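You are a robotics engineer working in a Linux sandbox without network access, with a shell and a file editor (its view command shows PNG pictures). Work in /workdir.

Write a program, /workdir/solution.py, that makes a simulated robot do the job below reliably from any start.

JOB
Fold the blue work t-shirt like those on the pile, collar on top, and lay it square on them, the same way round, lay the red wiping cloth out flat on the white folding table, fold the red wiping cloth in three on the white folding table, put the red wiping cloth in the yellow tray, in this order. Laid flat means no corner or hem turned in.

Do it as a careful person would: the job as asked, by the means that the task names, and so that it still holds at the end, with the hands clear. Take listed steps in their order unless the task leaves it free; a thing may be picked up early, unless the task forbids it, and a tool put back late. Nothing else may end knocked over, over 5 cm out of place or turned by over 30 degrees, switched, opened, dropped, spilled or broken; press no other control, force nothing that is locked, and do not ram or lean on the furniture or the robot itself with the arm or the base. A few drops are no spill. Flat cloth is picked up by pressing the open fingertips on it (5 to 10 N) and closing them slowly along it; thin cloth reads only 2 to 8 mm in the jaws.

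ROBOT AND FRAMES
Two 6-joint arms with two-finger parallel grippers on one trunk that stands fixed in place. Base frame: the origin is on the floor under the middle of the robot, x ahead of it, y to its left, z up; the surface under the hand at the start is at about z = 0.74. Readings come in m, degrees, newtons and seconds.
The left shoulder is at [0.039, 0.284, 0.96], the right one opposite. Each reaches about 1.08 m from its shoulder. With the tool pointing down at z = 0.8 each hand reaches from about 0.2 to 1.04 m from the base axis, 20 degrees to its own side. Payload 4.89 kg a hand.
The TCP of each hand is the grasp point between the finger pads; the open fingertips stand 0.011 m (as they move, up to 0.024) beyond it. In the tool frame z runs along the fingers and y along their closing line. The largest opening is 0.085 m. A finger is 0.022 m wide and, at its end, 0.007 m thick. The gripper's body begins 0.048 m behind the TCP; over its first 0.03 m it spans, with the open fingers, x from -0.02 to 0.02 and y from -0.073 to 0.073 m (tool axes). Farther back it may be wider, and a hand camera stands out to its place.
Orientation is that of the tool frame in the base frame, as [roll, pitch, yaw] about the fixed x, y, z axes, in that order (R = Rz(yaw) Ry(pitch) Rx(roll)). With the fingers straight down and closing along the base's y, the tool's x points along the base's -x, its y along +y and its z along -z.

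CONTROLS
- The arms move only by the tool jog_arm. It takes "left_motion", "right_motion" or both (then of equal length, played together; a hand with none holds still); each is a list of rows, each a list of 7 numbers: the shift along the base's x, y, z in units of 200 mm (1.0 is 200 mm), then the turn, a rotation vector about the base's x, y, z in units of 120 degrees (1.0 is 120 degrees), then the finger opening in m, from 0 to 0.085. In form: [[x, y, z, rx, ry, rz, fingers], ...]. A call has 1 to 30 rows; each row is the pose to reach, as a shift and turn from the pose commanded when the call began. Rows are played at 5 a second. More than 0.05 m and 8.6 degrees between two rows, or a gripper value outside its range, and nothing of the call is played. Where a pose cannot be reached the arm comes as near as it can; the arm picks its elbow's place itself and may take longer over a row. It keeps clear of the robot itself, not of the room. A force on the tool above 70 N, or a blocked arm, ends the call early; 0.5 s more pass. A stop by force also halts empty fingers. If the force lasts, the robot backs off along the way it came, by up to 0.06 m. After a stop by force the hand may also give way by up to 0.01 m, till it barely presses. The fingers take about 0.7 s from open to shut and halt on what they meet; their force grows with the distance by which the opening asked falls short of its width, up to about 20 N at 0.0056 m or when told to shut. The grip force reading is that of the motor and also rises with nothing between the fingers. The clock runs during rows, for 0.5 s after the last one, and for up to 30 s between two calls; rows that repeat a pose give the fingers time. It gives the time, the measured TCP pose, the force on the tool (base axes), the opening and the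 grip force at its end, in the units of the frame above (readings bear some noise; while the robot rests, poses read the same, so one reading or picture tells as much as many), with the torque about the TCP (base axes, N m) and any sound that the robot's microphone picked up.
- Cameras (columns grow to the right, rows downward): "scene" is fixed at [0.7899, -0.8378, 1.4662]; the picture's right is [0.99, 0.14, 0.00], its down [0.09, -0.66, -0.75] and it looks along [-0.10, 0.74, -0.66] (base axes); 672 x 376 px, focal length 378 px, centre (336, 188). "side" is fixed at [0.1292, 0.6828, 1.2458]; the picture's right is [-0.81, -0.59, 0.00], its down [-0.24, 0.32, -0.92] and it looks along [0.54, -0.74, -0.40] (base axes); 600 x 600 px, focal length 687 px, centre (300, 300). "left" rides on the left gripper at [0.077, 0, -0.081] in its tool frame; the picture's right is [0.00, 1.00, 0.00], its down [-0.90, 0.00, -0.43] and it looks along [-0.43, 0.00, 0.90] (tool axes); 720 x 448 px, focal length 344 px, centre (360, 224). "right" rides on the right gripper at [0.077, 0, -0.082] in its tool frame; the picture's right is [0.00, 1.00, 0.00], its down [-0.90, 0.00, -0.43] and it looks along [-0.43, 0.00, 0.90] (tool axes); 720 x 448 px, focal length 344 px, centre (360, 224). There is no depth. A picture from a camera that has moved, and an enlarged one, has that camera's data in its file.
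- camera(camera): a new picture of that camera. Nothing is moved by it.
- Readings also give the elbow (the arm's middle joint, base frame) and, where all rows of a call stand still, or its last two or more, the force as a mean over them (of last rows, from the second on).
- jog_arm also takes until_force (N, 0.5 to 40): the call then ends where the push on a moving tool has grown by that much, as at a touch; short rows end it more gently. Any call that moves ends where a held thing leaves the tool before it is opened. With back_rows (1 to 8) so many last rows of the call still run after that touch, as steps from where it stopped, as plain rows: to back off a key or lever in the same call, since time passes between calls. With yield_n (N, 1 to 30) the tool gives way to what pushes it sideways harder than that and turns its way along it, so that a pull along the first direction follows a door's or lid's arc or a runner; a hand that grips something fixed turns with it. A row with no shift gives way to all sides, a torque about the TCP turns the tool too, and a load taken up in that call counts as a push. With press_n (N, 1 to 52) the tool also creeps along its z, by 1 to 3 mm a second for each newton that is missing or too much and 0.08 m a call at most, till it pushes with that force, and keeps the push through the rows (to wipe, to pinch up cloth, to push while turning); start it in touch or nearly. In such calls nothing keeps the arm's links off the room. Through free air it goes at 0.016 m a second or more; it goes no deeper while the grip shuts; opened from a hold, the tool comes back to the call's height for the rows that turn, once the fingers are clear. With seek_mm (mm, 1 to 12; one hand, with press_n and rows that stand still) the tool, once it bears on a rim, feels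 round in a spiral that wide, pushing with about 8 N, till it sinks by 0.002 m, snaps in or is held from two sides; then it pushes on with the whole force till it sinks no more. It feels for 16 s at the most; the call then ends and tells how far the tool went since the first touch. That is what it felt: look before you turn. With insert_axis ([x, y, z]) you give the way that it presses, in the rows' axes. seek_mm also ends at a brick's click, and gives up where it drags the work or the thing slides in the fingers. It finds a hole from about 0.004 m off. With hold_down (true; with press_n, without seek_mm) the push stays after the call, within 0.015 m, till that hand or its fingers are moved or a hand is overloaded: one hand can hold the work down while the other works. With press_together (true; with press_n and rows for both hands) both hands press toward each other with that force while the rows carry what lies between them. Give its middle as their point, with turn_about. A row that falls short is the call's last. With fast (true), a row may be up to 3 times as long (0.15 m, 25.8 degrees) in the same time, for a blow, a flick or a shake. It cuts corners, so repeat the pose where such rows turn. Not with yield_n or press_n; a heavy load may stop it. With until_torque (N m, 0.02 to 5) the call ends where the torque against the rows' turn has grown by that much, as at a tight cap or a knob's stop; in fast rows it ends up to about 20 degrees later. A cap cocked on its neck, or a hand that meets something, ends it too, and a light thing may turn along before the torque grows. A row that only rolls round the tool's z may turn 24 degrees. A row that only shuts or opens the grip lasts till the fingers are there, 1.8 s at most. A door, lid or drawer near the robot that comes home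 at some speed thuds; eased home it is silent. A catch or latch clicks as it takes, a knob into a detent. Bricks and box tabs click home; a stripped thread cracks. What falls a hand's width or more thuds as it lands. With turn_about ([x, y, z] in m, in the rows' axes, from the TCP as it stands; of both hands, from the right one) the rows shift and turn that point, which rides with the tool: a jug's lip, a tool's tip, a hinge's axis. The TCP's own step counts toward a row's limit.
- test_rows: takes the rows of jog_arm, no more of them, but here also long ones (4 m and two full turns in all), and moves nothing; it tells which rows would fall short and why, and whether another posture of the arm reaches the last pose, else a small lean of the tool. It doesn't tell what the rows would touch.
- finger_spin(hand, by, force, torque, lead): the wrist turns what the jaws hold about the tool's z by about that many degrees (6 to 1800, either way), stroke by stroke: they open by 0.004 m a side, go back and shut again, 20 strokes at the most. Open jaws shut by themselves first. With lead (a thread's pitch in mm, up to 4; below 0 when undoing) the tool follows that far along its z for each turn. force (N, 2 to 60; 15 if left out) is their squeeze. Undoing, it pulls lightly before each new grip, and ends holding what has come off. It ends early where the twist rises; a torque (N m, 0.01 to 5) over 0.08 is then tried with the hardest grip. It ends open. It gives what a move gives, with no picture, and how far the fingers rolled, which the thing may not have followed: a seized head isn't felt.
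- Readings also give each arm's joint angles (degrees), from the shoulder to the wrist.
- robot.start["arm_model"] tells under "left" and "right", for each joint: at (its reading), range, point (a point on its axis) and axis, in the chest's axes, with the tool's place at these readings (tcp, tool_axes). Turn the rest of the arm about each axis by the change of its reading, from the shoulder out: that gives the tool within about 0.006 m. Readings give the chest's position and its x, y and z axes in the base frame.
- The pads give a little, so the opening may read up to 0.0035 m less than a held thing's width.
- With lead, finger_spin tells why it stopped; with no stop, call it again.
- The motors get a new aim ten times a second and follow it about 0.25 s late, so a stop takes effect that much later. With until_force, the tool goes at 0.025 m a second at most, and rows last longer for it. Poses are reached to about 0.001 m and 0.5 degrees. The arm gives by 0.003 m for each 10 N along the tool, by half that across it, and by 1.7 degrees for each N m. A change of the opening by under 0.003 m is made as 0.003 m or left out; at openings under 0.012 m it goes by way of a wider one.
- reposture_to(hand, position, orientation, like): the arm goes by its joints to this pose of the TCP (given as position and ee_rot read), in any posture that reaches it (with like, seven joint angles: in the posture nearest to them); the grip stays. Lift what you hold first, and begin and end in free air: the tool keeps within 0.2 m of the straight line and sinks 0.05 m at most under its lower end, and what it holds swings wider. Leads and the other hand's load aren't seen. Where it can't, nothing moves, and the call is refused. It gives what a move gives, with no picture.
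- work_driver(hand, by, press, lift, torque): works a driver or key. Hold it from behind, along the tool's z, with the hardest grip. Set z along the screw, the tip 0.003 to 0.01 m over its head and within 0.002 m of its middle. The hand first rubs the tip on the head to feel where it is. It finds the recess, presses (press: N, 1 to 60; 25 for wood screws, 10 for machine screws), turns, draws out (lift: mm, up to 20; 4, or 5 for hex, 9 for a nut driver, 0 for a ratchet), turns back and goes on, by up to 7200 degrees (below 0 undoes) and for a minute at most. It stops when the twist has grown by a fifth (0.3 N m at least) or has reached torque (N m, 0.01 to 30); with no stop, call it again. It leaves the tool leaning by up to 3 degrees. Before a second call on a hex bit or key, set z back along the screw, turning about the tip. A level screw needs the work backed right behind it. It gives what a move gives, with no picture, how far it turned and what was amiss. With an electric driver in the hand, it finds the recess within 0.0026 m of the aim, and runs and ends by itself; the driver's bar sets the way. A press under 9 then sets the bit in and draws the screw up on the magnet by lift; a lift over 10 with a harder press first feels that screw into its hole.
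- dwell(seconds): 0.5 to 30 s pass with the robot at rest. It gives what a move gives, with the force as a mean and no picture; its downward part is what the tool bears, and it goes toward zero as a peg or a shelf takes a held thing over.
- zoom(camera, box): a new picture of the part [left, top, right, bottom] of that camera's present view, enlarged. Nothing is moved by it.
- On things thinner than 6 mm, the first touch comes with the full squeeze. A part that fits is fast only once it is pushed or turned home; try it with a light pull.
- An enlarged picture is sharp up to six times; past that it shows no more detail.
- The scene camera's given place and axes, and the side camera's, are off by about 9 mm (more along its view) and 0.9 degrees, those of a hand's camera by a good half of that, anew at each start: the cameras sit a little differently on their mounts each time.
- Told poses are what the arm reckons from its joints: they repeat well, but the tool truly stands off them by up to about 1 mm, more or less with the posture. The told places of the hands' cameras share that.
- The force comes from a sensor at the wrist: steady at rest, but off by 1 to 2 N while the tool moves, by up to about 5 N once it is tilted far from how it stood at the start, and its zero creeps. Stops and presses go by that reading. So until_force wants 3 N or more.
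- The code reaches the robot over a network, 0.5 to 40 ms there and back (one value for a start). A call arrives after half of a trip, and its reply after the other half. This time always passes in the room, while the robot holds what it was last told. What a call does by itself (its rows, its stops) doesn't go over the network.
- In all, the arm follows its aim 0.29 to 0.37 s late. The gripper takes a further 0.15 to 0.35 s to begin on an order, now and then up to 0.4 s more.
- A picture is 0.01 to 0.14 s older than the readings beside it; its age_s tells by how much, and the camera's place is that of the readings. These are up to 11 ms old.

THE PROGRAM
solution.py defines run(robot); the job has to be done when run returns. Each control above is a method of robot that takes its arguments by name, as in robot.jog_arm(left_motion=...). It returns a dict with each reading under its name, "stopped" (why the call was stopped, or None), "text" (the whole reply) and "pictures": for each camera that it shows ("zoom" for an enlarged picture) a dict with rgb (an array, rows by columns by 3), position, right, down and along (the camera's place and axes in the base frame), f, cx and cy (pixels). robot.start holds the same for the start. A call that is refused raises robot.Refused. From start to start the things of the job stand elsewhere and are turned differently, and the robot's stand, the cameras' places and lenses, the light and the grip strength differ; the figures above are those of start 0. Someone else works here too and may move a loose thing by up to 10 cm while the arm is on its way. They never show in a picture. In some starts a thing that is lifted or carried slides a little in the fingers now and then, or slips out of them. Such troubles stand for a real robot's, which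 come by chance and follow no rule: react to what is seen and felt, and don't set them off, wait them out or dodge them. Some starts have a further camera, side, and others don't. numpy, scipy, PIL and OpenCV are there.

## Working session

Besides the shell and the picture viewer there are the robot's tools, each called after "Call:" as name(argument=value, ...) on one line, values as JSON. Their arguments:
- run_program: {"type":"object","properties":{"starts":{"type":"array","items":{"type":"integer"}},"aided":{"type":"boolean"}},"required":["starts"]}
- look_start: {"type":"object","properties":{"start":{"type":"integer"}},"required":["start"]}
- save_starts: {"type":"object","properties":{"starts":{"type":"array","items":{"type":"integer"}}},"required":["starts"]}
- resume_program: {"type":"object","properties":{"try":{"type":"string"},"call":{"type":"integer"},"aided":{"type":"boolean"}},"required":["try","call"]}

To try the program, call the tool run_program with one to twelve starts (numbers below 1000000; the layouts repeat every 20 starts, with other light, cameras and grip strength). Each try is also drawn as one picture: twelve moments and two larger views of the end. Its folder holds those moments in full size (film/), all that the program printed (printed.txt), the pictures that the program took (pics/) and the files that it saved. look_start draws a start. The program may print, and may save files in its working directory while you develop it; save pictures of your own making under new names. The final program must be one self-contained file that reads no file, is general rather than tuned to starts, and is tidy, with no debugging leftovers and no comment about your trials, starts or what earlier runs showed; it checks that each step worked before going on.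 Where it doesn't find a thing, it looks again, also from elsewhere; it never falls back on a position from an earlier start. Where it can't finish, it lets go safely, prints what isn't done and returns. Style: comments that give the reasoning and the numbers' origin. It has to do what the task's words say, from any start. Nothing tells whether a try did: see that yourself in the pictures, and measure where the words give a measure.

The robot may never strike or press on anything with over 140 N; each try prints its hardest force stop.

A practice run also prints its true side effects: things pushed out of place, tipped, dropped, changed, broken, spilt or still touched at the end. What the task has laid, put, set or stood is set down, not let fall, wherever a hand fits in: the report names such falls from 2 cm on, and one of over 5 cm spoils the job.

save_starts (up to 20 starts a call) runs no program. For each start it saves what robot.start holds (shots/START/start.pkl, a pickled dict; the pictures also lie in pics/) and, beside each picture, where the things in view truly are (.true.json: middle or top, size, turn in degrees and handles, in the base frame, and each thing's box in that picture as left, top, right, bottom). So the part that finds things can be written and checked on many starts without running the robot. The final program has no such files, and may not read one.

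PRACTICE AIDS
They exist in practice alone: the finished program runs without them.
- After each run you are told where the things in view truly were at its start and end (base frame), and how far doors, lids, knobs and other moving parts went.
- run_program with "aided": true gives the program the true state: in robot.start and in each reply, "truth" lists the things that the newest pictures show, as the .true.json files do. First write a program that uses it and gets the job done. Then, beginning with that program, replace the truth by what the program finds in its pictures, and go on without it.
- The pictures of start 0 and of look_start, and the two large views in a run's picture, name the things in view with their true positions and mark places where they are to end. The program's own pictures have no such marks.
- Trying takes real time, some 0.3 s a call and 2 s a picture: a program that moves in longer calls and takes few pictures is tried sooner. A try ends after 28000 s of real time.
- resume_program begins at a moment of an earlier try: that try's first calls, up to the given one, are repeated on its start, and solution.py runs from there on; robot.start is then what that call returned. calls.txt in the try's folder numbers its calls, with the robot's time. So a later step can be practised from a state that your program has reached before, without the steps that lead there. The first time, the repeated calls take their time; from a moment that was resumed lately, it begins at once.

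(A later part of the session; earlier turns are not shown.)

View /workdir/dev/sides.png

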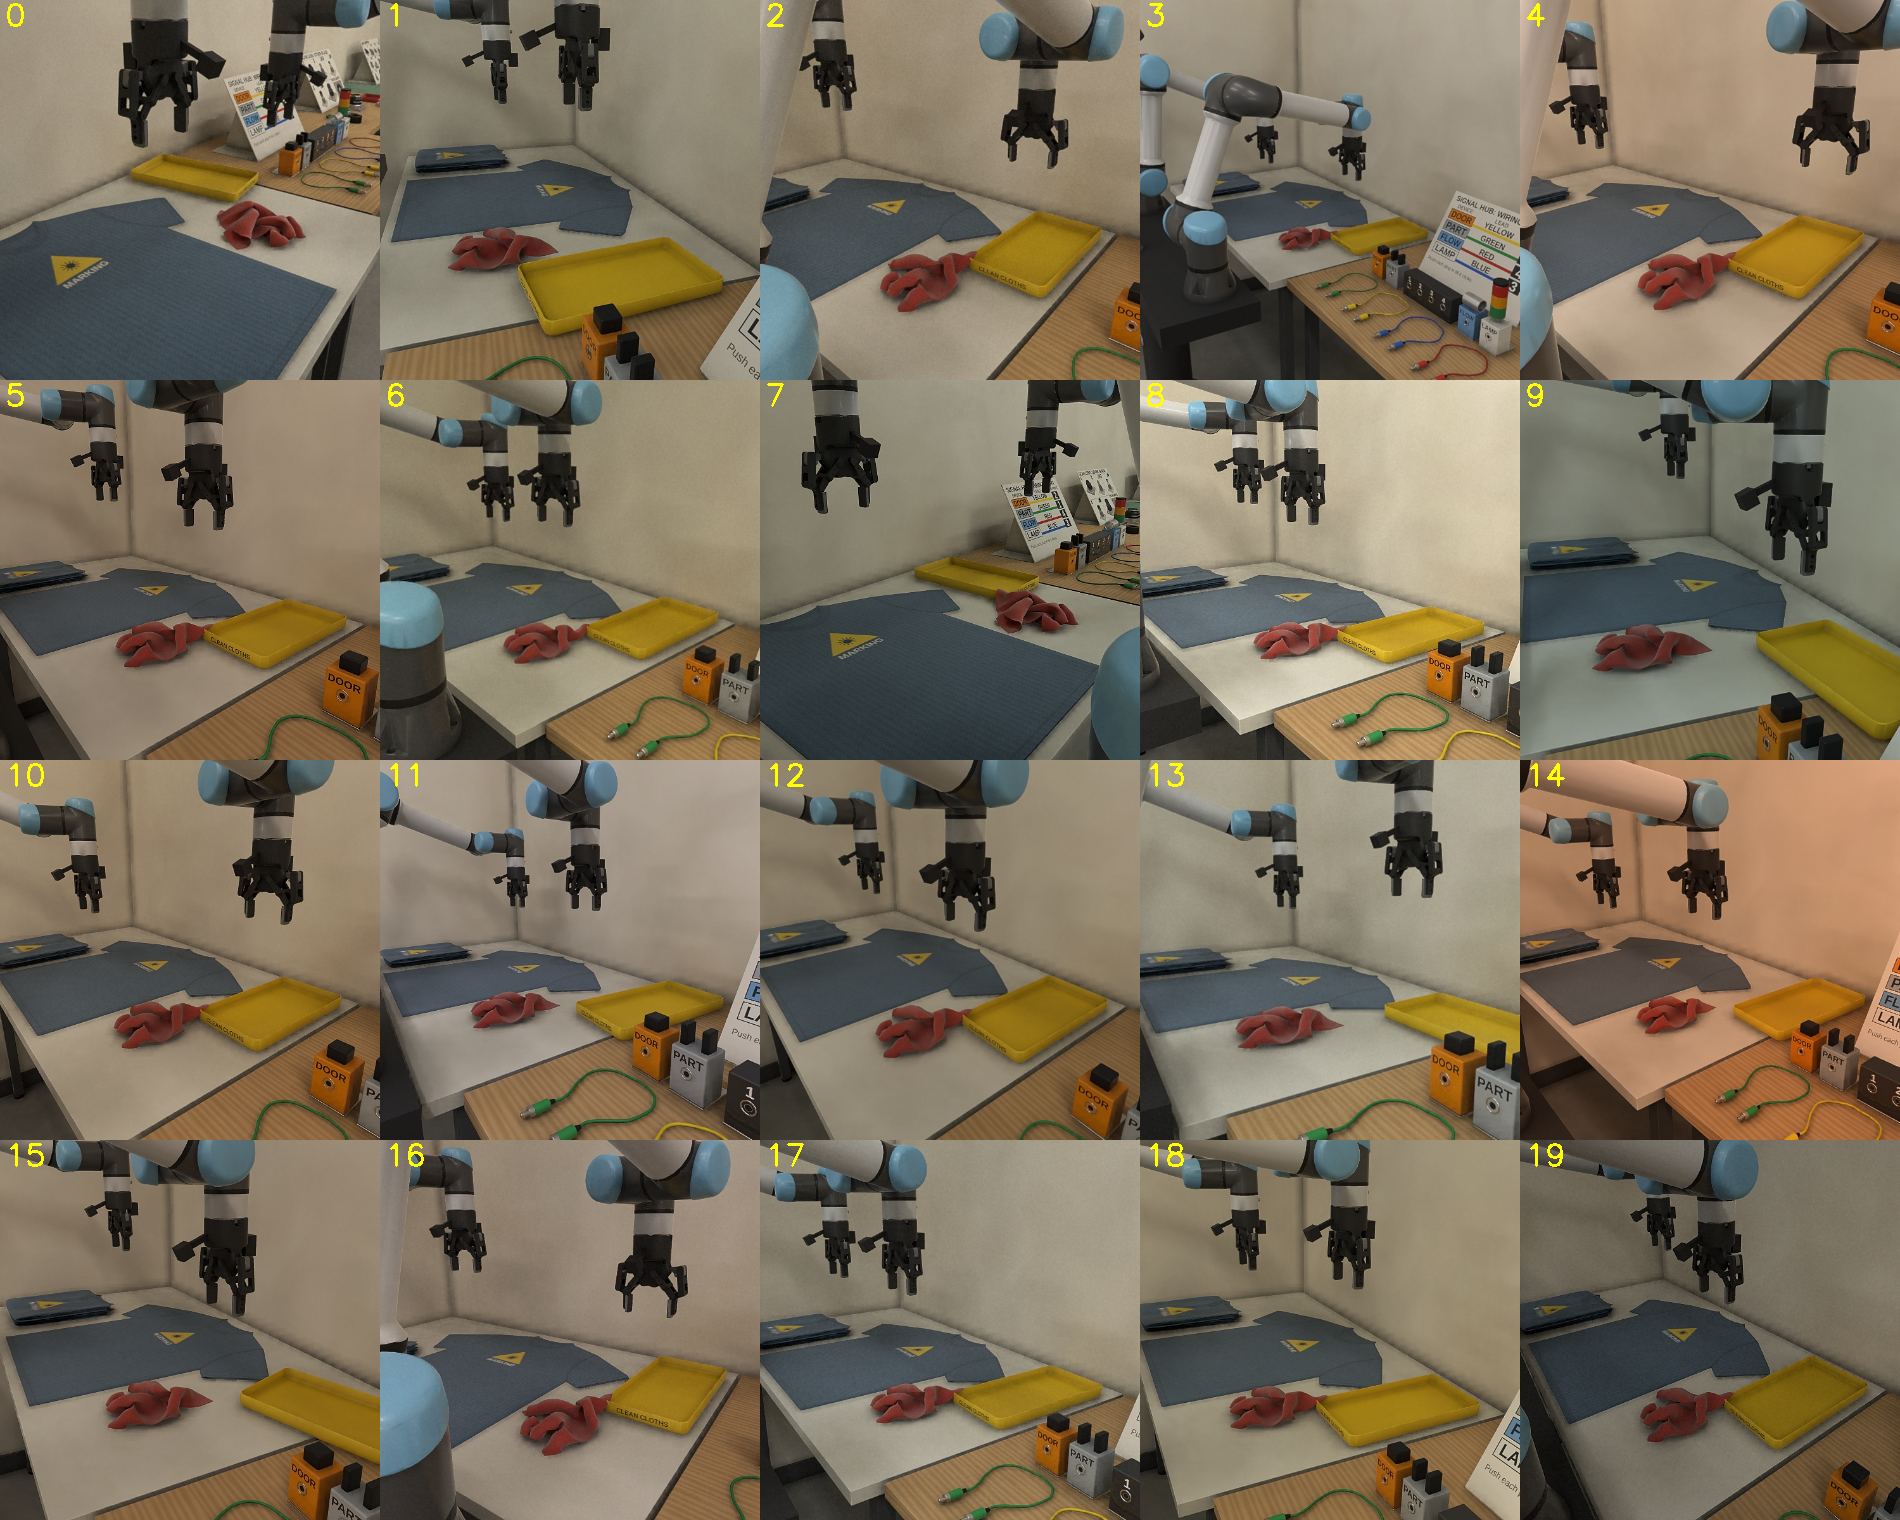

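```bash
cd /workdir; which gcc g++ cc clang tcc rustc go; python3 -c "
import numpy,scipy,cv2,PIL;print(numpy.__version__,scipy.__version__,cv2.__version__,PIL.__version__)
import pkgutil;print([m.name for m in pkgutil.iter_modules() if 'site-packages' in str(getattr(m.module_finder,'path',''))])"
cat > solution.py <<'EOF'
import numpy as np, time, os, json
from scipy.spatial.transform import Rotation as Rot

def run(robot):
    print('cwd', os.getcwd(), os.listdir('.'))
    st = {'r': robot.start}
    pose = {h: [np.array(robot.start[h+'_position']), Rot.from_euler('xyz', robot.start[h+'_ee_rot'], degrees=True), 0.085] for h in ('left','right')}
    def down(yaw=0, tilt=0):
        return Rot.from_euler('z', yaw, degrees=True)*Rot.from_euler('y', tilt, degrees=True)*Rot.from_euler('xyz',[180,0,180],degrees=True)
    def go(h, p, R=None, g=None, step=0.048, n=None, **kw):
        p0,R0,g0 = pose[h]
        R = R0 if R is None else R
        g = g0 if g is None else g
        d = np.array(p)-p0; rv=(R*R0.inv()).as_rotvec(degrees=True)
        n = n or int(max(1,np.ceil(np.linalg.norm(d)/step),np.ceil(np.linalg.norm(rv)/8.4)))
        rows=[[*(d*k/n/0.2),*(rv*k/n/120),g0+(g-g0)*k/n] for k in range(1,n+1)]
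        t=time.time()
        r=robot.jog_arm(**{h+'_motion':[[float(x) for x in w] for w in rows]},**kw)
        print(h,'rows',n,'real',round(time.time()-t,1),'clock',r['clock'],r[h+'_position'],r[h+'_wrist_force'],r[h+'_finger_gap'],r['stopped'],list(r.get('pictures',{})))
        pose[h]=[np.array(r[h+'_position']),R,g] if (kw or r['stopped']) else [np.array(p),R,g]
        return r
    def cam(c):
        t=time.time(); r=robot.camera(camera=c); print('cam',c,round(time.time()-t,1), r['text'][:300]); return r
    r=go('left',[0.50,0.62,1.12],down(0,20)); print(r['text'])
    cam('left')
    robot.zoom(camera='left',box=[240,150,480,448])
    go('left',[0.72,0.21,1.0],down(0,0))
    cam('left')
    go('left',[0.34,0.07,0.78],down(0,0),0.05)
    r=go('left',[0.34,0.07,0.745],until_force=5); print(r['text'])
    r=go('left',pose['left'][0],g=0.0,n=10,press_n=7); print(r['text'])
    cam('left')
    go('left',pose['left'][0]+[0,0,0.1])
    cam('side')
    go('left',pose['left'][0]+[0.2,0,0.2])
    cam('side'); cam('scene'); cam('left')
EOF
```

```text
2.3.5 1.16.1 4.12.0 12.3.0
['OpenGL', 'PIL', 'absl', 'etils', 'fsspec', 'glfw', 'importlib_resources', 'mujoco', 'numpy', 'scipy', 'typing_extensions', 'zipp']which: no gcc in (/usr/local/sbin:/usr/local/bin:/usr/sbin:/usr/bin:/sbin:/bin)
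which: no g++ in (/usr/local/sbin:/usr/local/bin:/usr/sbin:/usr/bin:/sbin:/bin)
which: no cc in (/usr/local/sbin:/usr/local/bin:/usr/sbin:/usr/bin:/sbin:/bin)
which: no clang in (/usr/local/sbin:/usr/local/bin:/usr/sbin:/usr/bin:/sbin:/bin)
which: no tcc in (/usr/local/sbin:/usr/local/bin:/usr/sbin:/usr/bin:/sbin:/bin)
which: no rustc in (/usr/local/sbin:/usr/local/bin:/usr/sbin:/usr/bin:/sbin:/bin)
which: no go in (/usr/local/sbin:/usr/local/bin:/usr/sbin:/usr/bin:/sbin:/bin)
```

Call:
run_program(starts=[0], aided=true)

```text
start 0: the program ran to its end; ended at 20 s after 15 calls; force stops 0; side effects: work tee is still touched; picture: runs/002_start0/film.png
truly, at the start (base frame, m): blue work t-shirt middle [0.668, 0.21, 0.742], its own corners (two of the hem, then the upper outer ends) [[0.301, 0.459, 0.742], [0.301, -0.039, 0.742], [0.85, -0.152, 0.741], [0.85, 0.572, 0.741]], the middle of its top edge [0.982, 0.21, 0.742], 100% lying open; red wiping cloth middle [0.533, -0.16, 0.756], its own corners [[0.472, -0.106, 0.741], [0.426, -0.196, 0.741], [0.664, -0.199, 0.741], [0.529, -0.052, 0.741]], 34% lying open; white folding table top [0.655, 0.212, 0.74], turned 90.0 degrees; wiper tray top [0.839, -0.328, 0.744], turned -83.0 degrees; green plug middle [0.411, -0.528, 0.747], turned 90.0 degrees; yellow tray middle [0.839, -0.328, 0.755], turned -83.0 degrees; green lead middle [0.521, -0.56, 0.743]; green plug middle [0.411, -0.592, 0.747], turned 90.0 degrees
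truly, at the end (base frame, m): blue work t-shirt middle [0.693, 0.18, 0.788], its own corners (two of the hem, then the upper outer ends) [[0.419, 0.127, 0.742], [0.504, 0.059, 0.949], [0.83, -0.151, 0.741], [0.804, 0.559, 0.741]], the middle of its top edge [0.963, 0.208, 0.742], 70% lying open; red wiping cloth middle [0.533, -0.16, 0.756], its own corners [[0.472, -0.106, 0.741], [0.426, -0.196, 0.741], [0.664, -0.199, 0.741], [0.529, -0.052, 0.741]], 34% lying open; white folding table top [0.655, 0.212, 0.74], turned 90.0 degrees; wiper tray top [0.839, -0.328, 0.744], turned -83.0 degrees; green plug middle [0.411, -0.528, 0.747], turned 90.0 degrees; yellow tray middle [0.839, -0.328, 0.755], turned -83.0 degrees; green lead middle [0.521, -0.56, 0.743]; green plug middle [0.411, -0.592, 0.747], turned 90.0 degrees
taken
left rows 10 real 1.4 clock 9.9 [0.3398, 0.0712, 0.7802] [0.6, -0.5, 0.1] 0.0503 None []
left rows 1 real 5.4 clock 11.6 [0.34, 0.071, 0.7638] [0.5, -0.5, 3.7] 0.0488 stopped in row 1 (left hand): the force on the tool changed by as much as was asked; the commanded pose now lies on the row's line, as far along as the tool got []
clock: 11.6
left_position: [0.34, 0.071, 0.7638]
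left_ee_rot: [-179.9, 0.1, 179.9]
left_wrist_force: [0.5, -0.5, 3.7]
left_wrist_torque: [0.09, 0.07, -0.01]
left_finger_gap: 0.0488
left_gripper_force: 0.6
left_joint angles: [33.8, 21.0, 0.0, 132.6, 153.8, 90.0, 33.7]
left_elbow: [0.1819, 0.3299, 1.357]
right_position: [0.5469, -0.2612, 0.9942]
right_ee_rot: [-180.0, 0.1, 180.0]
right_wrist_force: [-0.1, -0.7, -0.7]
right_wrist_torque: [0.1, -0.03, 0.01]
right_finger_gap: 0.0851
right_gripper_force: 0.1
right_joint angles: [2.9, 4.2, 0.0, 108.0, 112.2, 90.0, 2.9]
right_elbow: [0.0908, -0.411, 1.3842]
left joints allow a turn about the tool's z of: [200.0, -140.0]
chest position: [-0.0001, 0.0001, 0.96]
chest axes: [[1.0, 0.0, 0.0001], [0.0, 1.0, 0.0], [-0.0001, 0.0, 1.0]]
stopped in row 1 (left hand): the force on the tool changed by as much as was asked; the commanded pose now lies on the row's line, as far along as the tool got
left rows 10 real 28.8 clock 15.9 [0.3405, 0.0709, 0.7669] [0.2, 0.2, 6.5] 0.0048 None []
clock: 15.9
left_position: [0.3405, 0.0709, 0.7669]
left_ee_rot: [-179.8, 0.2, 179.8]
left_wrist_force: [0.2, 0.2, 6.5]
left_mean force: [0.81, -0.02, 7.71]
left_wrist_torque: [0.04, 0.09, 0.0]
left_finger_gap: 0.0048
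left_gripper_force: 19.8
left_joint angles: [33.8, 20.5, 0.0, 132.7, 153.4, 89.9, 33.6]
left_elbow: [0.18, 0.3309, 1.3582]
right_position: [0.5468, -0.2612, 0.9943]
right_ee_rot: [-180.0, 0.1, 180.0]
right_wrist_force: [0.4, -1.0, -0.5]
right_mean force: [0.23, -0.8, -0.55]
right_wrist_torque: [0.14, 0.05, 0.01]
right_finger_gap: 0.0851
right_gripper_force: 0.1
right_joint angles: [2.9, 4.2, 0.0, 108.0, 112.2, 90.0, 2.9]
right_elbow: [0.0908, -0.411, 1.3842]
left joints allow a turn about the tool's z of: [200.0, -140.0]
chest position: [-0.0002, 0.0001, 0.96]
chest axes: [[1.0, 0.0, 0.0001], [0.0, 1.0, 0.0], [-0.0001, 0.0, 1.0]]
cam left 1.6 taken
left rows 3 real 18.8 clock 18.1 [0.3396, 0.0701, 0.865] [1.4, 0.3, -0.5] 0.0048 None []
cam side 1.3 taken
left rows 6 real 16.3 clock 20.0 [0.54, 0.0702, 1.0644] [0.1, -0.2, -0.6] 0.0048 None []
cam side 1.1 taken
cam scene 1.0 taken
cam left 1.0 taken
```

```bash
cd /workdir; ls -R runs | head -60; cat runs/002_start0/calls.txt; head -c 1500 runs/002_start0/printed.txt; grep -v '^left_\|^right_\|^chest' runs/002_start0/printed.txt | head -30; python3 -c "import mujoco; print(mujoco.__version__)"
```

```text
runs:
002_start0

runs/002_start0:
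calls.txt
film
film.png
pics
printed.txt
solution.py

runs/002_start0/film:
00_0s.png
01_0s.png
02_7s.png
03_7s.png
04_7s.png
05_16s.png
06_16s.png
07_20s.png
08_20s.png
09_20s.png
10_20s.png
11_20s.png

runs/002_start0/pics:
000_left.json
000_left.png
000_right.json
000_right.png
000_scene.json
000_scene.png
000_side.json
000_side.png
002_left.json
002_left.png
003_zoom.json
003_zoom.png
006_left.json
006_left.png
011_left.json
011_left.png
013_side.json
013_side.png
015_side.json
015_side.png
016_scene.json
016_scene.png
017_left.json
017_left.png
1 3.4 s jog_arm
2 3.4 s camera
3 3.5 s zoom
4 7.2 s jog_arm
5 7.3 s camera
6 9.9 s jog_arm
7 11.6 s jog_arm
8 15.9 s jog_arm
9 15.9 s camera
10 18.1 s jog_arm
11 18.1 s camera
12 20.0 s jog_arm
13 20.0 s camera
14 20.1 s camera
15 20.1 s camera
cwd /workdir/runs/002_start0 ['.link', 'solution.py', 'printed.txt', 'pics']
left rows 9 real 1.8 clock 3.4 [0.4999, 0.6196, 1.1203] [0.0, 0.2, 0.0] 0.0851 None []
clock: 3.4
left_position: [0.4999, 0.6196, 1.1203]
left_ee_rot: [179.9, -20.1, -179.9]
left_wrist_force: [0.0, 0.2, 0.0]
left_wrist_torque: [-0.01, -0.01, 0.01]
left_finger_gap: 0.0851
left_gripper_force: 0.0
left_joint angles: [-34.7, 7.5, 0.0, 83.2, 74.1, 101.3, -33.0]
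left_elbow: [0.1098, 0.4461, 1.3808]
right_position: [0.5469, -0.2612, 0.9942]
right_ee_rot: [-180.0, 0.1, 180.0]
right_wrist_force: [0.1, -0.2, -0.1]
right_wrist_torque: [0.03, 0.01, 0.0]
right_finger_gap: 0.0851
right_gripper_force: 0.2
right_joint angles: [2.9, 4.2, 0.0, 108.0, 112.2, 90.0, 2.9]
right_elbow: [0.0908, -0.411, 1.3842]
left joints allow a turn about the tool's z of: [140.0, -200.0]
chest position: [-0.0001, 0.0001, 0.96]
chest axes: [[1.0, 0.0, 0.0], [0.0, 1.0, 0.0], [0.0, 0.0, 1.0]]
cam left 0.8 taken
left rows 11 real 2.0 clock 7.2 [0.7197, 0.211, 0.9998] [0.5, -0.4, 0.3] 0.0851 None []
cam left 0.8 taken
left rows 10 real 1.4 clock 9.9 [0.3398, 0.0712, 0.7802] [0.6, -0.5, 0.1] 0.0503 None []
left rows 1 real 5.4 clock 11.6 [0.34, 0.071, 0.7638] [0.5, -0.5, 3.7] 0.0488 stopped in row 1 (left hand): the force on the tool changed by as much as was asked; the commanded pose now lies on the row's line, as far along as the tool got []
clock: 11.6
left_position: [0.34, 0.071, 0.7638]
left_ee_rot: [-179.9, 0.1, 179.9]
left_wrist_force: cwd /workdir/runs/002_start0 ['.link', 'solution.py', 'printed.txt', 'pics']
left rows 9 real 1.8 clock 3.4 [0.4999, 0.6196, 1.1203] [0.0, 0.2, 0.0] 0.0851 None []
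clock: 3.4
left joints allow a turn about the tool's z of: [140.0, -200.0]
cam left 0.8 taken
left rows 11 real 2.0 clock 7.2 [0.7197, 0.211, 0.9998] [0.5, -0.4, 0.3] 0.0851 None []
cam left 0.8 taken
left rows 10 real 1.4 clock 9.9 [0.3398, 0.0712, 0.7802] [0.6, -0.5, 0.1] 0.0503 None []
left rows 1 real 5.4 clock 11.6 [0.34, 0.071, 0.7638] [0.5, -0.5, 3.7] 0.0488 stopped in row 1 (left hand): the force on the tool changed by as much as was asked; the commanded pose now lies on the row's line, as far along as the tool got []
clock: 11.6
left joints allow a turn about the tool's z of: [200.0, -140.0]
stopped in row 1 (left hand): the force on the tool changed by as much as was asked; the commanded pose now lies on the row's line, as far along as the tool got
left rows 10 real 28.8 clock 15.9 [0.3405, 0.0709, 0.7669] [0.2, 0.2, 6.5] 0.0048 None []
clock: 15.9
left joints allow a turn about the tool's z of: [200.0, -140.0]
cam left 1.6 taken
left rows 3 real 18.8 clock 18.1 [0.3396, 0.0701, 0.865] [1.4, 0.3, -0.5] 0.0048 None []
cam side 1.3 taken
left rows 6 real 16.3 clock 20.0 [0.54, 0.0702, 1.0644] [0.1, -0.2, -0.6] 0.0048 None []
cam side 1.1 taken
cam scene 1.0 taken
cam left 1.0 taken
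3.10.0
```

View /workdir/runs/002_start0/film.png

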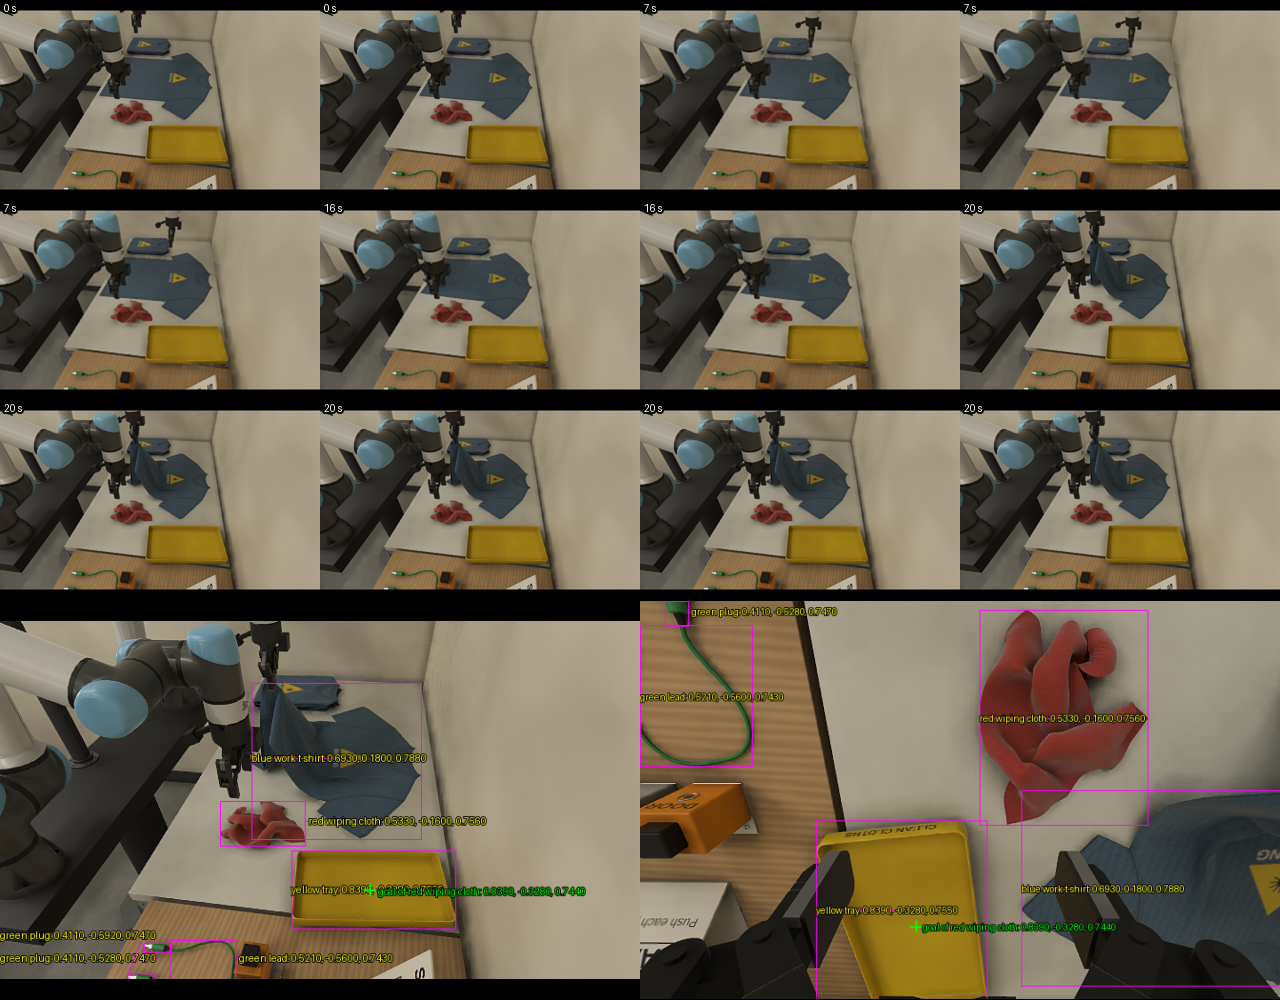

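```bash
cd /workdir; cat > dev/mont.py <<'EOF'
import sys,cv2,numpy as np,glob,os
def mont(files,out,cols=3,w=640,gain=True):
    ims=[]
    for f in files:
        im=cv2.imread(f); 
        if gain:
            im=(255*(im/255.)**0.75).astype(np.uint8)
        im=cv2.resize(im,(w,int(im.shape[0]*w/im.shape[1])),interpolation=cv2.INTER_AREA)
        lab=os.path.basename(f)[:-4]
        if len(set(os.path.dirname(x) for x in files))>1: lab=f.split('/')[1][:14]+' '+lab
        cv2.putText(im,lab,(4,16),0,0.5,(0,255,255),1); ims.append(im)
    rows=[]
    for i in range(0,len(ims),cols):
        r=ims[i:i+cols]; h=max(x.shape[0] for x in r)
        r=[np.pad(x,((0,h-x.shape[0]),(0,0),(0,0))) for x in r]
        while len(r)<cols and len(ims)>cols: r.append(r[0]*0)
        rows.append(np.hstack(r))
    cv2.imwrite(out,np.vstack(rows))
if __name__=='__main__':
    mont(sys.argv[3:],'/workdir/dev/m.png',int(sys.argv[1]),int(sys.argv[2]))
EOF
python3 dev/mont.py 3 660 runs/002_start0/pics/{002_left,003_zoom,006_left,011_left,013_side,015_side}.png
```

```text
(no output)
```

View /workdir/dev/m.png

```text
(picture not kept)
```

```bash
cd /workdir; cat > dev/ortho.py <<'EOF'
import json,cv2,numpy as np,sys
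def load(f):
    p={k:(np.array(v) if isinstance(v,list) else v) for k,v in json.load(open(f[:-4]+'.json')).items()}
    p['rgb']=cv2.imread(f)[...,::-1].copy(); return p
def ortho(p,x0,x1,y0,y1,z=0.742,res=0.001):
    xs=np.arange(x1,x0,-res); ys=np.arange(y1,y0,-res)
    X,Y=np.meshgrid(xs,ys,indexing='ij')
    D=np.stack([X,Y,np.full_like(X,z)],-1)-p['position']
    d=np.maximum(D@p['along'],1e-3)
    u=p['cx']+p['f']*(D@p['right'])/d-.5; v=p['cy']+p['f']*(D@p['down'])/d-.5
    return cv2.remap(p['rgb'],u.astype('f4'),v.astype('f4'),cv2.INTER_LINEAR)
def grid(im,x0,x1,y0,y1,res,step=0.1):
    im=(255*(im[...,::-1]/255.)**0.7).astype(np.uint8).copy()
    for x in np.arange(np.ceil(x0/step)*step,x1,step):
        r=int(round((x1-x)/res)); cv2.putText(im,'%.2f'%x,(0,r),0,0.4,(0,0,255),1)
        for y in np.arange(np.ceil(y0/step)*step,y1,step):
            c=int(round((y1-y)/res)); cv2.drawMarker(im,(c,r),(0,0,255),0,7,1)
    for y in np.arange(np.ceil(y0/step)*step,y1,step):
        cv2.putText(im,'%.2f'%y,(int((y1-y)/res)-15,10),0,0.4,(0,0,255),1)
    return im
if __name__=='__main__':
    x0,x1,y0,y1,z,res=map(float,sys.argv[1:7])
    ims=[grid(ortho(load(f),x0,x1,y0,y1,z,res),x0,x1,y0,y1,res) for f in sys.argv[7:]]
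    cv2.imwrite('/workdir/dev/m.png',np.hstack(ims))
EOF
python3 dev/ortho.py 0.2 1.1 -0.2 0.9 0.742 0.00125 runs/002_start0/pics/006_left.png runs/002_start0/pics/002_left.png
```

```text
(no output)
```

View /workdir/dev/m.png

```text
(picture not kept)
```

```bash
cd /workdir; cat > dev/lib.py <<'EOF'
import numpy as np, time, json
from scipy.spatial.transform import Rotation as Rot
HANDS=('left','right')
DOWN=Rot.from_euler('xyz',[180,0,180],degrees=True)
def tool(yaw=0.,lean=0.,roll=0.):
    """yaw: heading of the hand camera; lean>0: fingers point along that heading; roll>0: fingers point to its left"""
    return Rot.from_euler('z',yaw,degrees=True)*Rot.from_euler('x',roll,degrees=True)*Rot.from_euler('y',-lean,degrees=True)*DOWN
def span(hand,p,R):
    """distance shoulder -> first wrist joint; the arm is straight at 0.817"""
    s=1 if hand=='left' else -1
    z=R.apply([0,0,1]); w=np.asarray(p)-0.242*z-np.array([0.06,0.42*s,0.96])
    r=np.hypot(w[0],w[1])
    if r<0.135: return 0.
    az=np.arctan2(w[1],w[0])+s*np.arcsin(0.134/r)
    u=np.array([np.cos(az),np.sin(az),0]); n=np.array([-u[1],u[0],0])
    a=np.cross(z,n); a/=np.linalg.norm(a)
    w1=w-0.1*a
    return np.hypot(w1@u,w1[2])*np.sign(w1@u)
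def tip(g):
    return np.interp(g,[0,0.02,0.05,0.07,0.085],[0.0245,0.0238,0.0205,0.016,0.011])
class Bot:
    def __init__(s,robot):
        s.robot=robot; s.r=robot.start; s.t0=time.time()
        s.g={h:(0.0 if robot.start[h+'_gripper_force']>10 else min(0.085,robot.start[h+'_finger_gap'])) for h in HANDS}
        s.truth={}; s.note(robot.start)
    def note(s,r):
        for t in r.get('truth',[]) or []: s.truth[t['name']]=t
    def p(s,h): return np.array(s.r[h+'_position'])
    def R(s,h): return Rot.from_euler('xyz',s.r[h+'_ee_rot'],degrees=True)
    def cam(s,c):
        r=s.robot.camera(camera=c); s.note(r); return r['pictures'][c]
    def move(s,left=None,right=None,step=0.048,rows=None,**kw):
        """each hand: list of waypoints (p,R,g), None keeps; same count for both"""
        ways={h:(w if isinstance(w,list) else [w]) for h,w in (('left',left),('right',right)) if w is not None}
        cur={h:(s.p(h),s.R(h),s.g[h]) for h in ways}; path={h:[] for h in ways}
        for i in range(len(next(iter(ways.values())))):
            nxt={h:tuple(c if v is None else v for v,c in zip(tuple(ways[h][i])+(None,)*3,cur[h])) for h in ways}
            n=1
            for h in ways:
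                n=max(n,int(np.ceil(np.linalg.norm(np.asarray(nxt[h][0])-cur[h][0])/step)),int(np.ceil(np.degrees((nxt[h][1]*cur[h][1].inv()).magnitude())/8.3)))
            n=max(n,rows or 1)
            for h in ways:
                (p0,R0,g0),(p1,R1,g1)=cur[h],nxt[h]; rv=(R1*R0.inv()).as_rotvec()
                path[h]+=[(p0+(np.asarray(p1)-p0)*k/n,Rot.from_rotvec(rv*k/n)*R0,g0+(g1-g0)*k/n) for k in range(1,n+1)]
                cur[h]=(np.asarray(p1,float),R1,g1)
        N=len(path[h]); ref={h:(s.p(h),s.R(h)) for h in ways}
        for a in range(0,N,30):
            args={h+'_motion':[[*map(float,(p-ref[h][0])/0.2),*map(float,(R*ref[h][1].inv()).as_rotvec(degrees=True)/120),float(np.clip(g,0,0.085))] for p,R,g in path[h][a:a+30]] for h in ways}
            t=time.time(); s.r=s.robot.jog_arm(**args,**kw); r=s.r
            for h in ways:
                p,R,g=path[h][min(a+30,N)-1]; ref[h]=(p,R); s.g[h]=g
            print('%5.1f real %4.0f rows %2d'%(r['clock'],time.time()-t,len(args[h+'_motion'])),*['%s %s err %.3f F %s gap %.4f'%(h[0],r[h+'_position'],np.linalg.norm(s.p(h)-ref[h][0]),r[h+'_wrist_force'],r[h+'_finger_gap']) for h in ways],kw or '',(r['stopped'] or '')[:150],flush=True)
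            if r['stopped']: break
        return s.r
EOF
python3 - <<'EOF'
import sys; sys.path.insert(0,'/workdir/dev')
from lib import *
print('check',span('left',[0.5178, 0.2153, 1.0746],tool()), np.hypot(np.hypot(0.4375-0.06,0.3561-0.42),0.3564))
print(tool(0,20).apply([0,0,1]),tool(0,0,20).apply([0,0,1]),tool(30).apply([-1,0,0]))
for tx,ty in [(0.555,0.112),(0.555,0.162),(0.605,0.062),(0.655,0.262),(0.705,0.162),(0.705,0.212)]:
    print(tx,ty)
    for nm,h,x,y,z in [('farR','left',0.27,-0.146,0.765),('farR','right',0.27,-0.146,0.765),('farRup','left',0.27,0.1,1.0),('farRup','right',0.27,0.1,1.0),('farL','left',0.27,0.146,0.765),('farLup','left',0.27,-0.1,1.0),('hemL','right',-0.325,0.146,0.765),('hemR','left',-0.325,-0.146,0.765),('hemRup','left',-0.325,0.1,1.0),('pile near','left',-0.335,0.445,0.81),('pile nearR','right',-0.32,0.33,0.81)]:
        print('   ',nm,h,[round(span(h,[tx+x,ty+y,z],tool(0,l)),3) for l in (-30,0,15,30,45)])
EOF
```

```text
check 0.523489485743742 0.5230778335964926
[ 3.42020143e-01  1.22464680e-16 -9.39692621e-01] [ 1.23259516e-32  3.42020143e-01 -9.39692621e-01] [0.8660254 0.5       0.       ]
0.555 0.112
    farR left [np.float64(0.901), np.float64(0.781), np.float64(0.729), np.float64(0.689), np.float64(0.667)]
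    farR right [np.float64(0.872), np.float64(0.748), np.float64(0.693), np.float64(0.652), np.float64(0.629)]
    farRup left [np.float64(0.867), np.float64(0.737), np.float64(0.671), np.float64(0.61), np.float64(0.562)]
    farRup right [np.float64(1.034), np.float64(0.927), np.float64(0.875), np.float64(0.828), np.float64(0.792)]
    farL left [np.float64(0.807), np.float64(0.672), np.float64(0.612), np.float64(0.565), np.float64(0.538)]
    farLup left [np.float64(0.928), np.float64(0.807), np.float64(0.747), np.float64(0.693), np.float64(0.65)]
    hemL right [np.float64(0.632), np.float64(0.588), np.float64(0.574), np.float64(0.568), np.float64(0.568)]
    hemR left [np.float64(0.434), np.float64(0.369), np.float64(0.349), np.float64(0.339), np.float64(0.342)]
    hemRup left [np.float64(0.386), np.float64(0.312), np.float64(0.268), np.float64(0.221), np.float64(0.174)]
    pile near left [np.float64(0.21), np.float64(0.111), np.float64(0.092), np.float64(-0.11), np.float64(-0.1)]
    pile nearR right [np.float64(0.809), np.float64(0.775), np.float64(0.763), np.float64(0.755), np.float64(0.753)]
0.555 0.162
    farR left [np.float64(0.879), np.float64(0.756), np.float64(0.702), np.float64(0.661), np.float64(0.639)]
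    farR right [np.float64(0.893), np.float64(0.772), np.float64(0.719), np.float64(0.678), np.float64(0.656)]
    farRup left [np.float64(0.857), np.float64(0.727), np.float64(0.659), np.float64(0.597), np.float64(0.547)]
    farRup right [np.float64(1.062), np.float64(0.958), np.float64(0.908), np.float64(0.863), np.float64(0.829)]
    farL left [np.float64(0.799), np.float64(0.663), np.float64(0.602), np.float64(0.554), np.float64(0.527)]
    farLup left [np.float64(0.909), np.float64(0.786), np.float64(0.724), np.float64(0.668), np.float64(0.624)]
    hemL right [np.float64(0.678), np.float64(0.637), np.float64(0.625), np.float64(0.618), np.float64(0.619)]
    hemR left [np.float64(0.392), np.float64(0.321), np.float64(0.298), np.float64(0.288), np.float64(0.291)]
    hemRup left [np.float64(0.369), np.float64(0.296), np.float64(0.251), np.float64(0.202), np.float64(0.147)]
    pile near left [np.float64(0.232), np.float64(0.141), np.float64(0.109), np.float64(0.098), np.float64(0.096)]
    pile nearR right [np.float64(0.857), np.float64(0.824), np.float64(0.813), np.float64(0.806), np.float64(0.803)]
0.605 0.062
    farR left [np.float64(0.969), np.float64(0.85), np.float64(0.799), np.float64(0.759), np.float64(0.737)]
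    farR right [np.float64(0.901), np.float64(0.773), np.float64(0.716), np.float64(0.673), np.float64(0.648)]
    farRup left [np.float64(0.925), np.float64(0.796), np.float64(0.731), np.float64(0.672), np.float64(0.625)]
    farRup right [np.float64(1.048), np.float64(0.936), np.float64(0.881), np.float64(0.832), np.float64(0.795)]
    farL left [np.float64(0.866), np.float64(0.733), np.float64(0.674), np.float64(0.627), np.float64(0.601)]
    farLup left [np.float64(0.991), np.float64(0.872), np.float64(0.813), np.float64(0.76), np.float64(0.719)]
    hemL right [np.float64(0.61), np.float64(0.554), np.float64(0.535), np.float64(0.524), np.float64(0.522)]
    hemR left [np.float64(0.504), np.float64(0.436), np.float64(0.412), np.float64(0.399), np.float64(0.398)]
    hemRup left [np.float64(0.436), np.float64(0.352), np.float64(0.306), np.float64(0.257), np.float64(0.211)]
    pile near left [np.float64(0.246), np.float64(0.124), np.float64(0.08), 0.0, 0.0]
    pile nearR right [np.float64(0.782), np.float64(0.738), np.float64(0.721), np.float64(0.71), np.float64(0.705)]
0.655 0.262
    farR left [np.float64(0.938), np.float64(0.808), np.float64(0.751), np.float64(0.706), np.float64(0.68)]
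    farR right [np.float64(1.028), np.float64(0.91), np.float64(0.859), np.float64(0.819), np.float64(0.796)]
    farRup left [np.float64(0.941), np.float64(0.807), np.float64(0.739), np.float64(0.678), np.float64(0.628)]
    farRup right [np.float64(1.198), np.float64(1.095), np.float64(1.046), np.float64(1.002), np.float64(0.969)]
    farL left [np.float64(0.892), np.float64(0.756), np.float64(0.695), np.float64(0.646), np.float64(0.617)]
    farLup left [np.float64(0.971), np.float64(0.841), np.float64(0.776), np.float64(0.718), np.float64(0.672)]
    hemL right [np.float64(0.812), np.float64(0.762), np.float64(0.744), np.float64(0.732), np.float64(0.728)]
    hemR left [np.float64(0.393), np.float64(0.288), np.float64(0.246), np.float64(0.221), np.float64(0.222)]
    hemRup left [np.float64(0.413), np.float64(0.315), np.float64(0.26), np.float64(-0.207), 0.0]
    pile near left [np.float64(0.375), np.float64(0.279), np.float64(0.235), np.float64(0.198), np.float64(0.174)]
    pile nearR right [np.float64(0.986), np.float64(0.945), np.float64(0.929), np.float64(0.917), np.float64(0.911)]
0.705 0.162
    farR left [np.float64(1.019), np.float64(0.892), np.float64(0.837), np.float64(0.794), np.float64(0.769)]
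    farR right [np.float64(1.03), np.float64(0.906), np.float64(0.851), np.float64(0.809), np.float64(0.784)]
    farRup left [np.float64(0.999), np.float64(0.866), np.float64(0.799), np.float64(0.739), np.float64(0.692)]
    farRup right [np.float64(1.182), np.float64(1.071), np.float64(1.017), np.float64(0.97), np.float64(0.935)]
    farL left [np.float64(0.949), np.float64(0.813), np.float64(0.753), np.float64(0.705), np.float64(0.676)]
    farLup left [np.float64(1.044), np.float64(0.918), np.float64(0.855), np.float64(0.799), np.float64(0.756)]
    hemL right [np.float64(0.748), np.float64(0.685), np.float64(0.662), np.float64(0.646), np.float64(0.64)]
    hemR left [np.float64(0.497), np.float64(0.4), np.float64(0.362), np.float64(0.338), np.float64(0.333)]
    hemRup left [np.float64(0.47), np.float64(0.364), np.float64(0.303), np.float64(0.238), np.float64(0.173)]
    pile near left [np.float64(0.373), np.float64(0.254), np.float64(0.194), np.float64(0.138), np.float64(0.092)]
    pile nearR right [np.float64(0.916), np.float64(0.864), np.float64(0.843), np.float64(0.828), np.float64(0.82)]
0.705 0.212
    farR left [np.float64(1.002), np.float64(0.873), np.float64(0.816), np.float64(0.772), np.float64(0.747)]
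    farR right [np.float64(1.051), np.float64(0.929), np.float64(0.875), np.float64(0.834), np.float64(0.81)]
    farRup left [np.float64(0.993), np.float64(0.859), np.float64(0.792), np.float64(0.731), np.float64(0.683)]
    farRup right [np.float64(1.209), np.float64(1.101), np.float64(1.049), np.float64(1.003), np.float64(0.968)]
    farL left [np.float64(0.945), np.float64(0.809), np.float64(0.748), np.float64(0.699), np.float64(0.67)]
    farLup left [np.float64(1.03), np.float64(0.901), np.float64(0.837), np.float64(0.78), np.float64(0.736)]
    hemL right [np.float64(0.791), np.float64(0.732), np.float64(0.71), np.float64(0.694), np.float64(0.689)]
    hemR left [np.float64(0.465), np.float64(0.361), np.float64(0.319), np.float64(0.293), np.float64(0.289)]
    hemRup left [np.float64(0.459), np.float64(0.352), np.float64(0.289), np.float64(0.222), np.float64(0.151)]
    pile near left [np.float64(0.393), np.float64(0.282), np.float64(0.228), np.float64(0.179), np.float64(0.141)]
    pile nearR right [np.float64(0.96), np.float64(0.911), np.float64(0.892), np.float64(0.877), np.float64(0.869)]
```

```bash
cd /workdir; cat >> dev/lib.py <<'EOF'
def tcp_for(q,R,g,gap=0.0):
    """TCP at which the fingertips' lowest edge is `gap` above the point q"""
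    z=R.apply([0,0,1]); x=R.apply([1,0,0])
    p=np.asarray(q,float)-tip(g)*z
    p[2]+=0.011*abs(x[2])+gap
    return p
def pinch(b,force=7,rows=6,**spots):
    """spots: hand=(point on the cloth, R, opening)"""
    b.move(**{h:[(tcp_for(q,R,g,0.05),R,g),(tcp_for(q,R,g,0.004),R,g)] for h,(q,R,g) in spots.items()})
    return b.move(**{h:[(None,None,g)]*2+[(None,None,g*(1-k/rows)) for k in range(1,rows+1)] for h,(q,R,g) in spots.items()},press_n=force,insert_axis=[0,0,-1])
EOF
cat > solution.py <<'EOF'
import sys; sys.path.insert(0,'/workdir/dev')
from lib import *
def run(robot):
    b=Bot(robot)
    t=b.truth['blue work t-shirt']; hx=t['own_corners'][0][0]; cy=t['neck'][1]
    Z=0.743; V=np.array
    def look():
        b.move(left=(V([hx+0.3,cy+0.03,1.15]),tool(0,-20),0.085),right=(V([0.4,-0.35,1.0]),tool(),0.085))
        b.cam('left'); b.cam('scene')
    for s in (-1,1):
        y=cy+s*0.146
        far=V([hx+0.62,y,Z]); near=V([hx+0.03,y,Z])
        lean=next((l for l in (0,10,20,25,30,35) if span('left',tcp_for(far,tool(0,l),0),tool(0,l))<0.78 and span('left',far+[0,-s*0.25,0.27],tool(0,l))<0.79),35)
        print('lean',lean)
        RL=tool(0,lean); RR=tool()
        b.move(left=(far+[-0.05,0,0.15],RL,0.05),right=(near+[0,0,0.15],RR,0.05))
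        pinch(b,left=(far,RL,0.05),right=(near,RR,0.05))
        L=b.p('left')+[0.003,0,0]; R=b.p('right')-[0.003,0,0]
        up=V([0,-s*0.25,0.25]); end=V([0,-s*0.015,0.012])
        b.move(left=[(L+[0,0,0.03],RL),(L+up,RL)],right=[(R+[0,0,0.03],RR),(R+up,RR)],step=0.04)
        b.cam('side'); b.cam('scene')
        b.move(left=(L+end,RL),right=(R+end,RR),step=0.04)
        b.cam('side')
        b.move(left=[(None,None,0.03)]*3+[(L+end+[0,s*0.02,0.08],)],right=[(None,None,0.03)]*3+[(R+end+[0,s*0.02,0.08],)])
        look()
EOF
```

```text
(no output)
```

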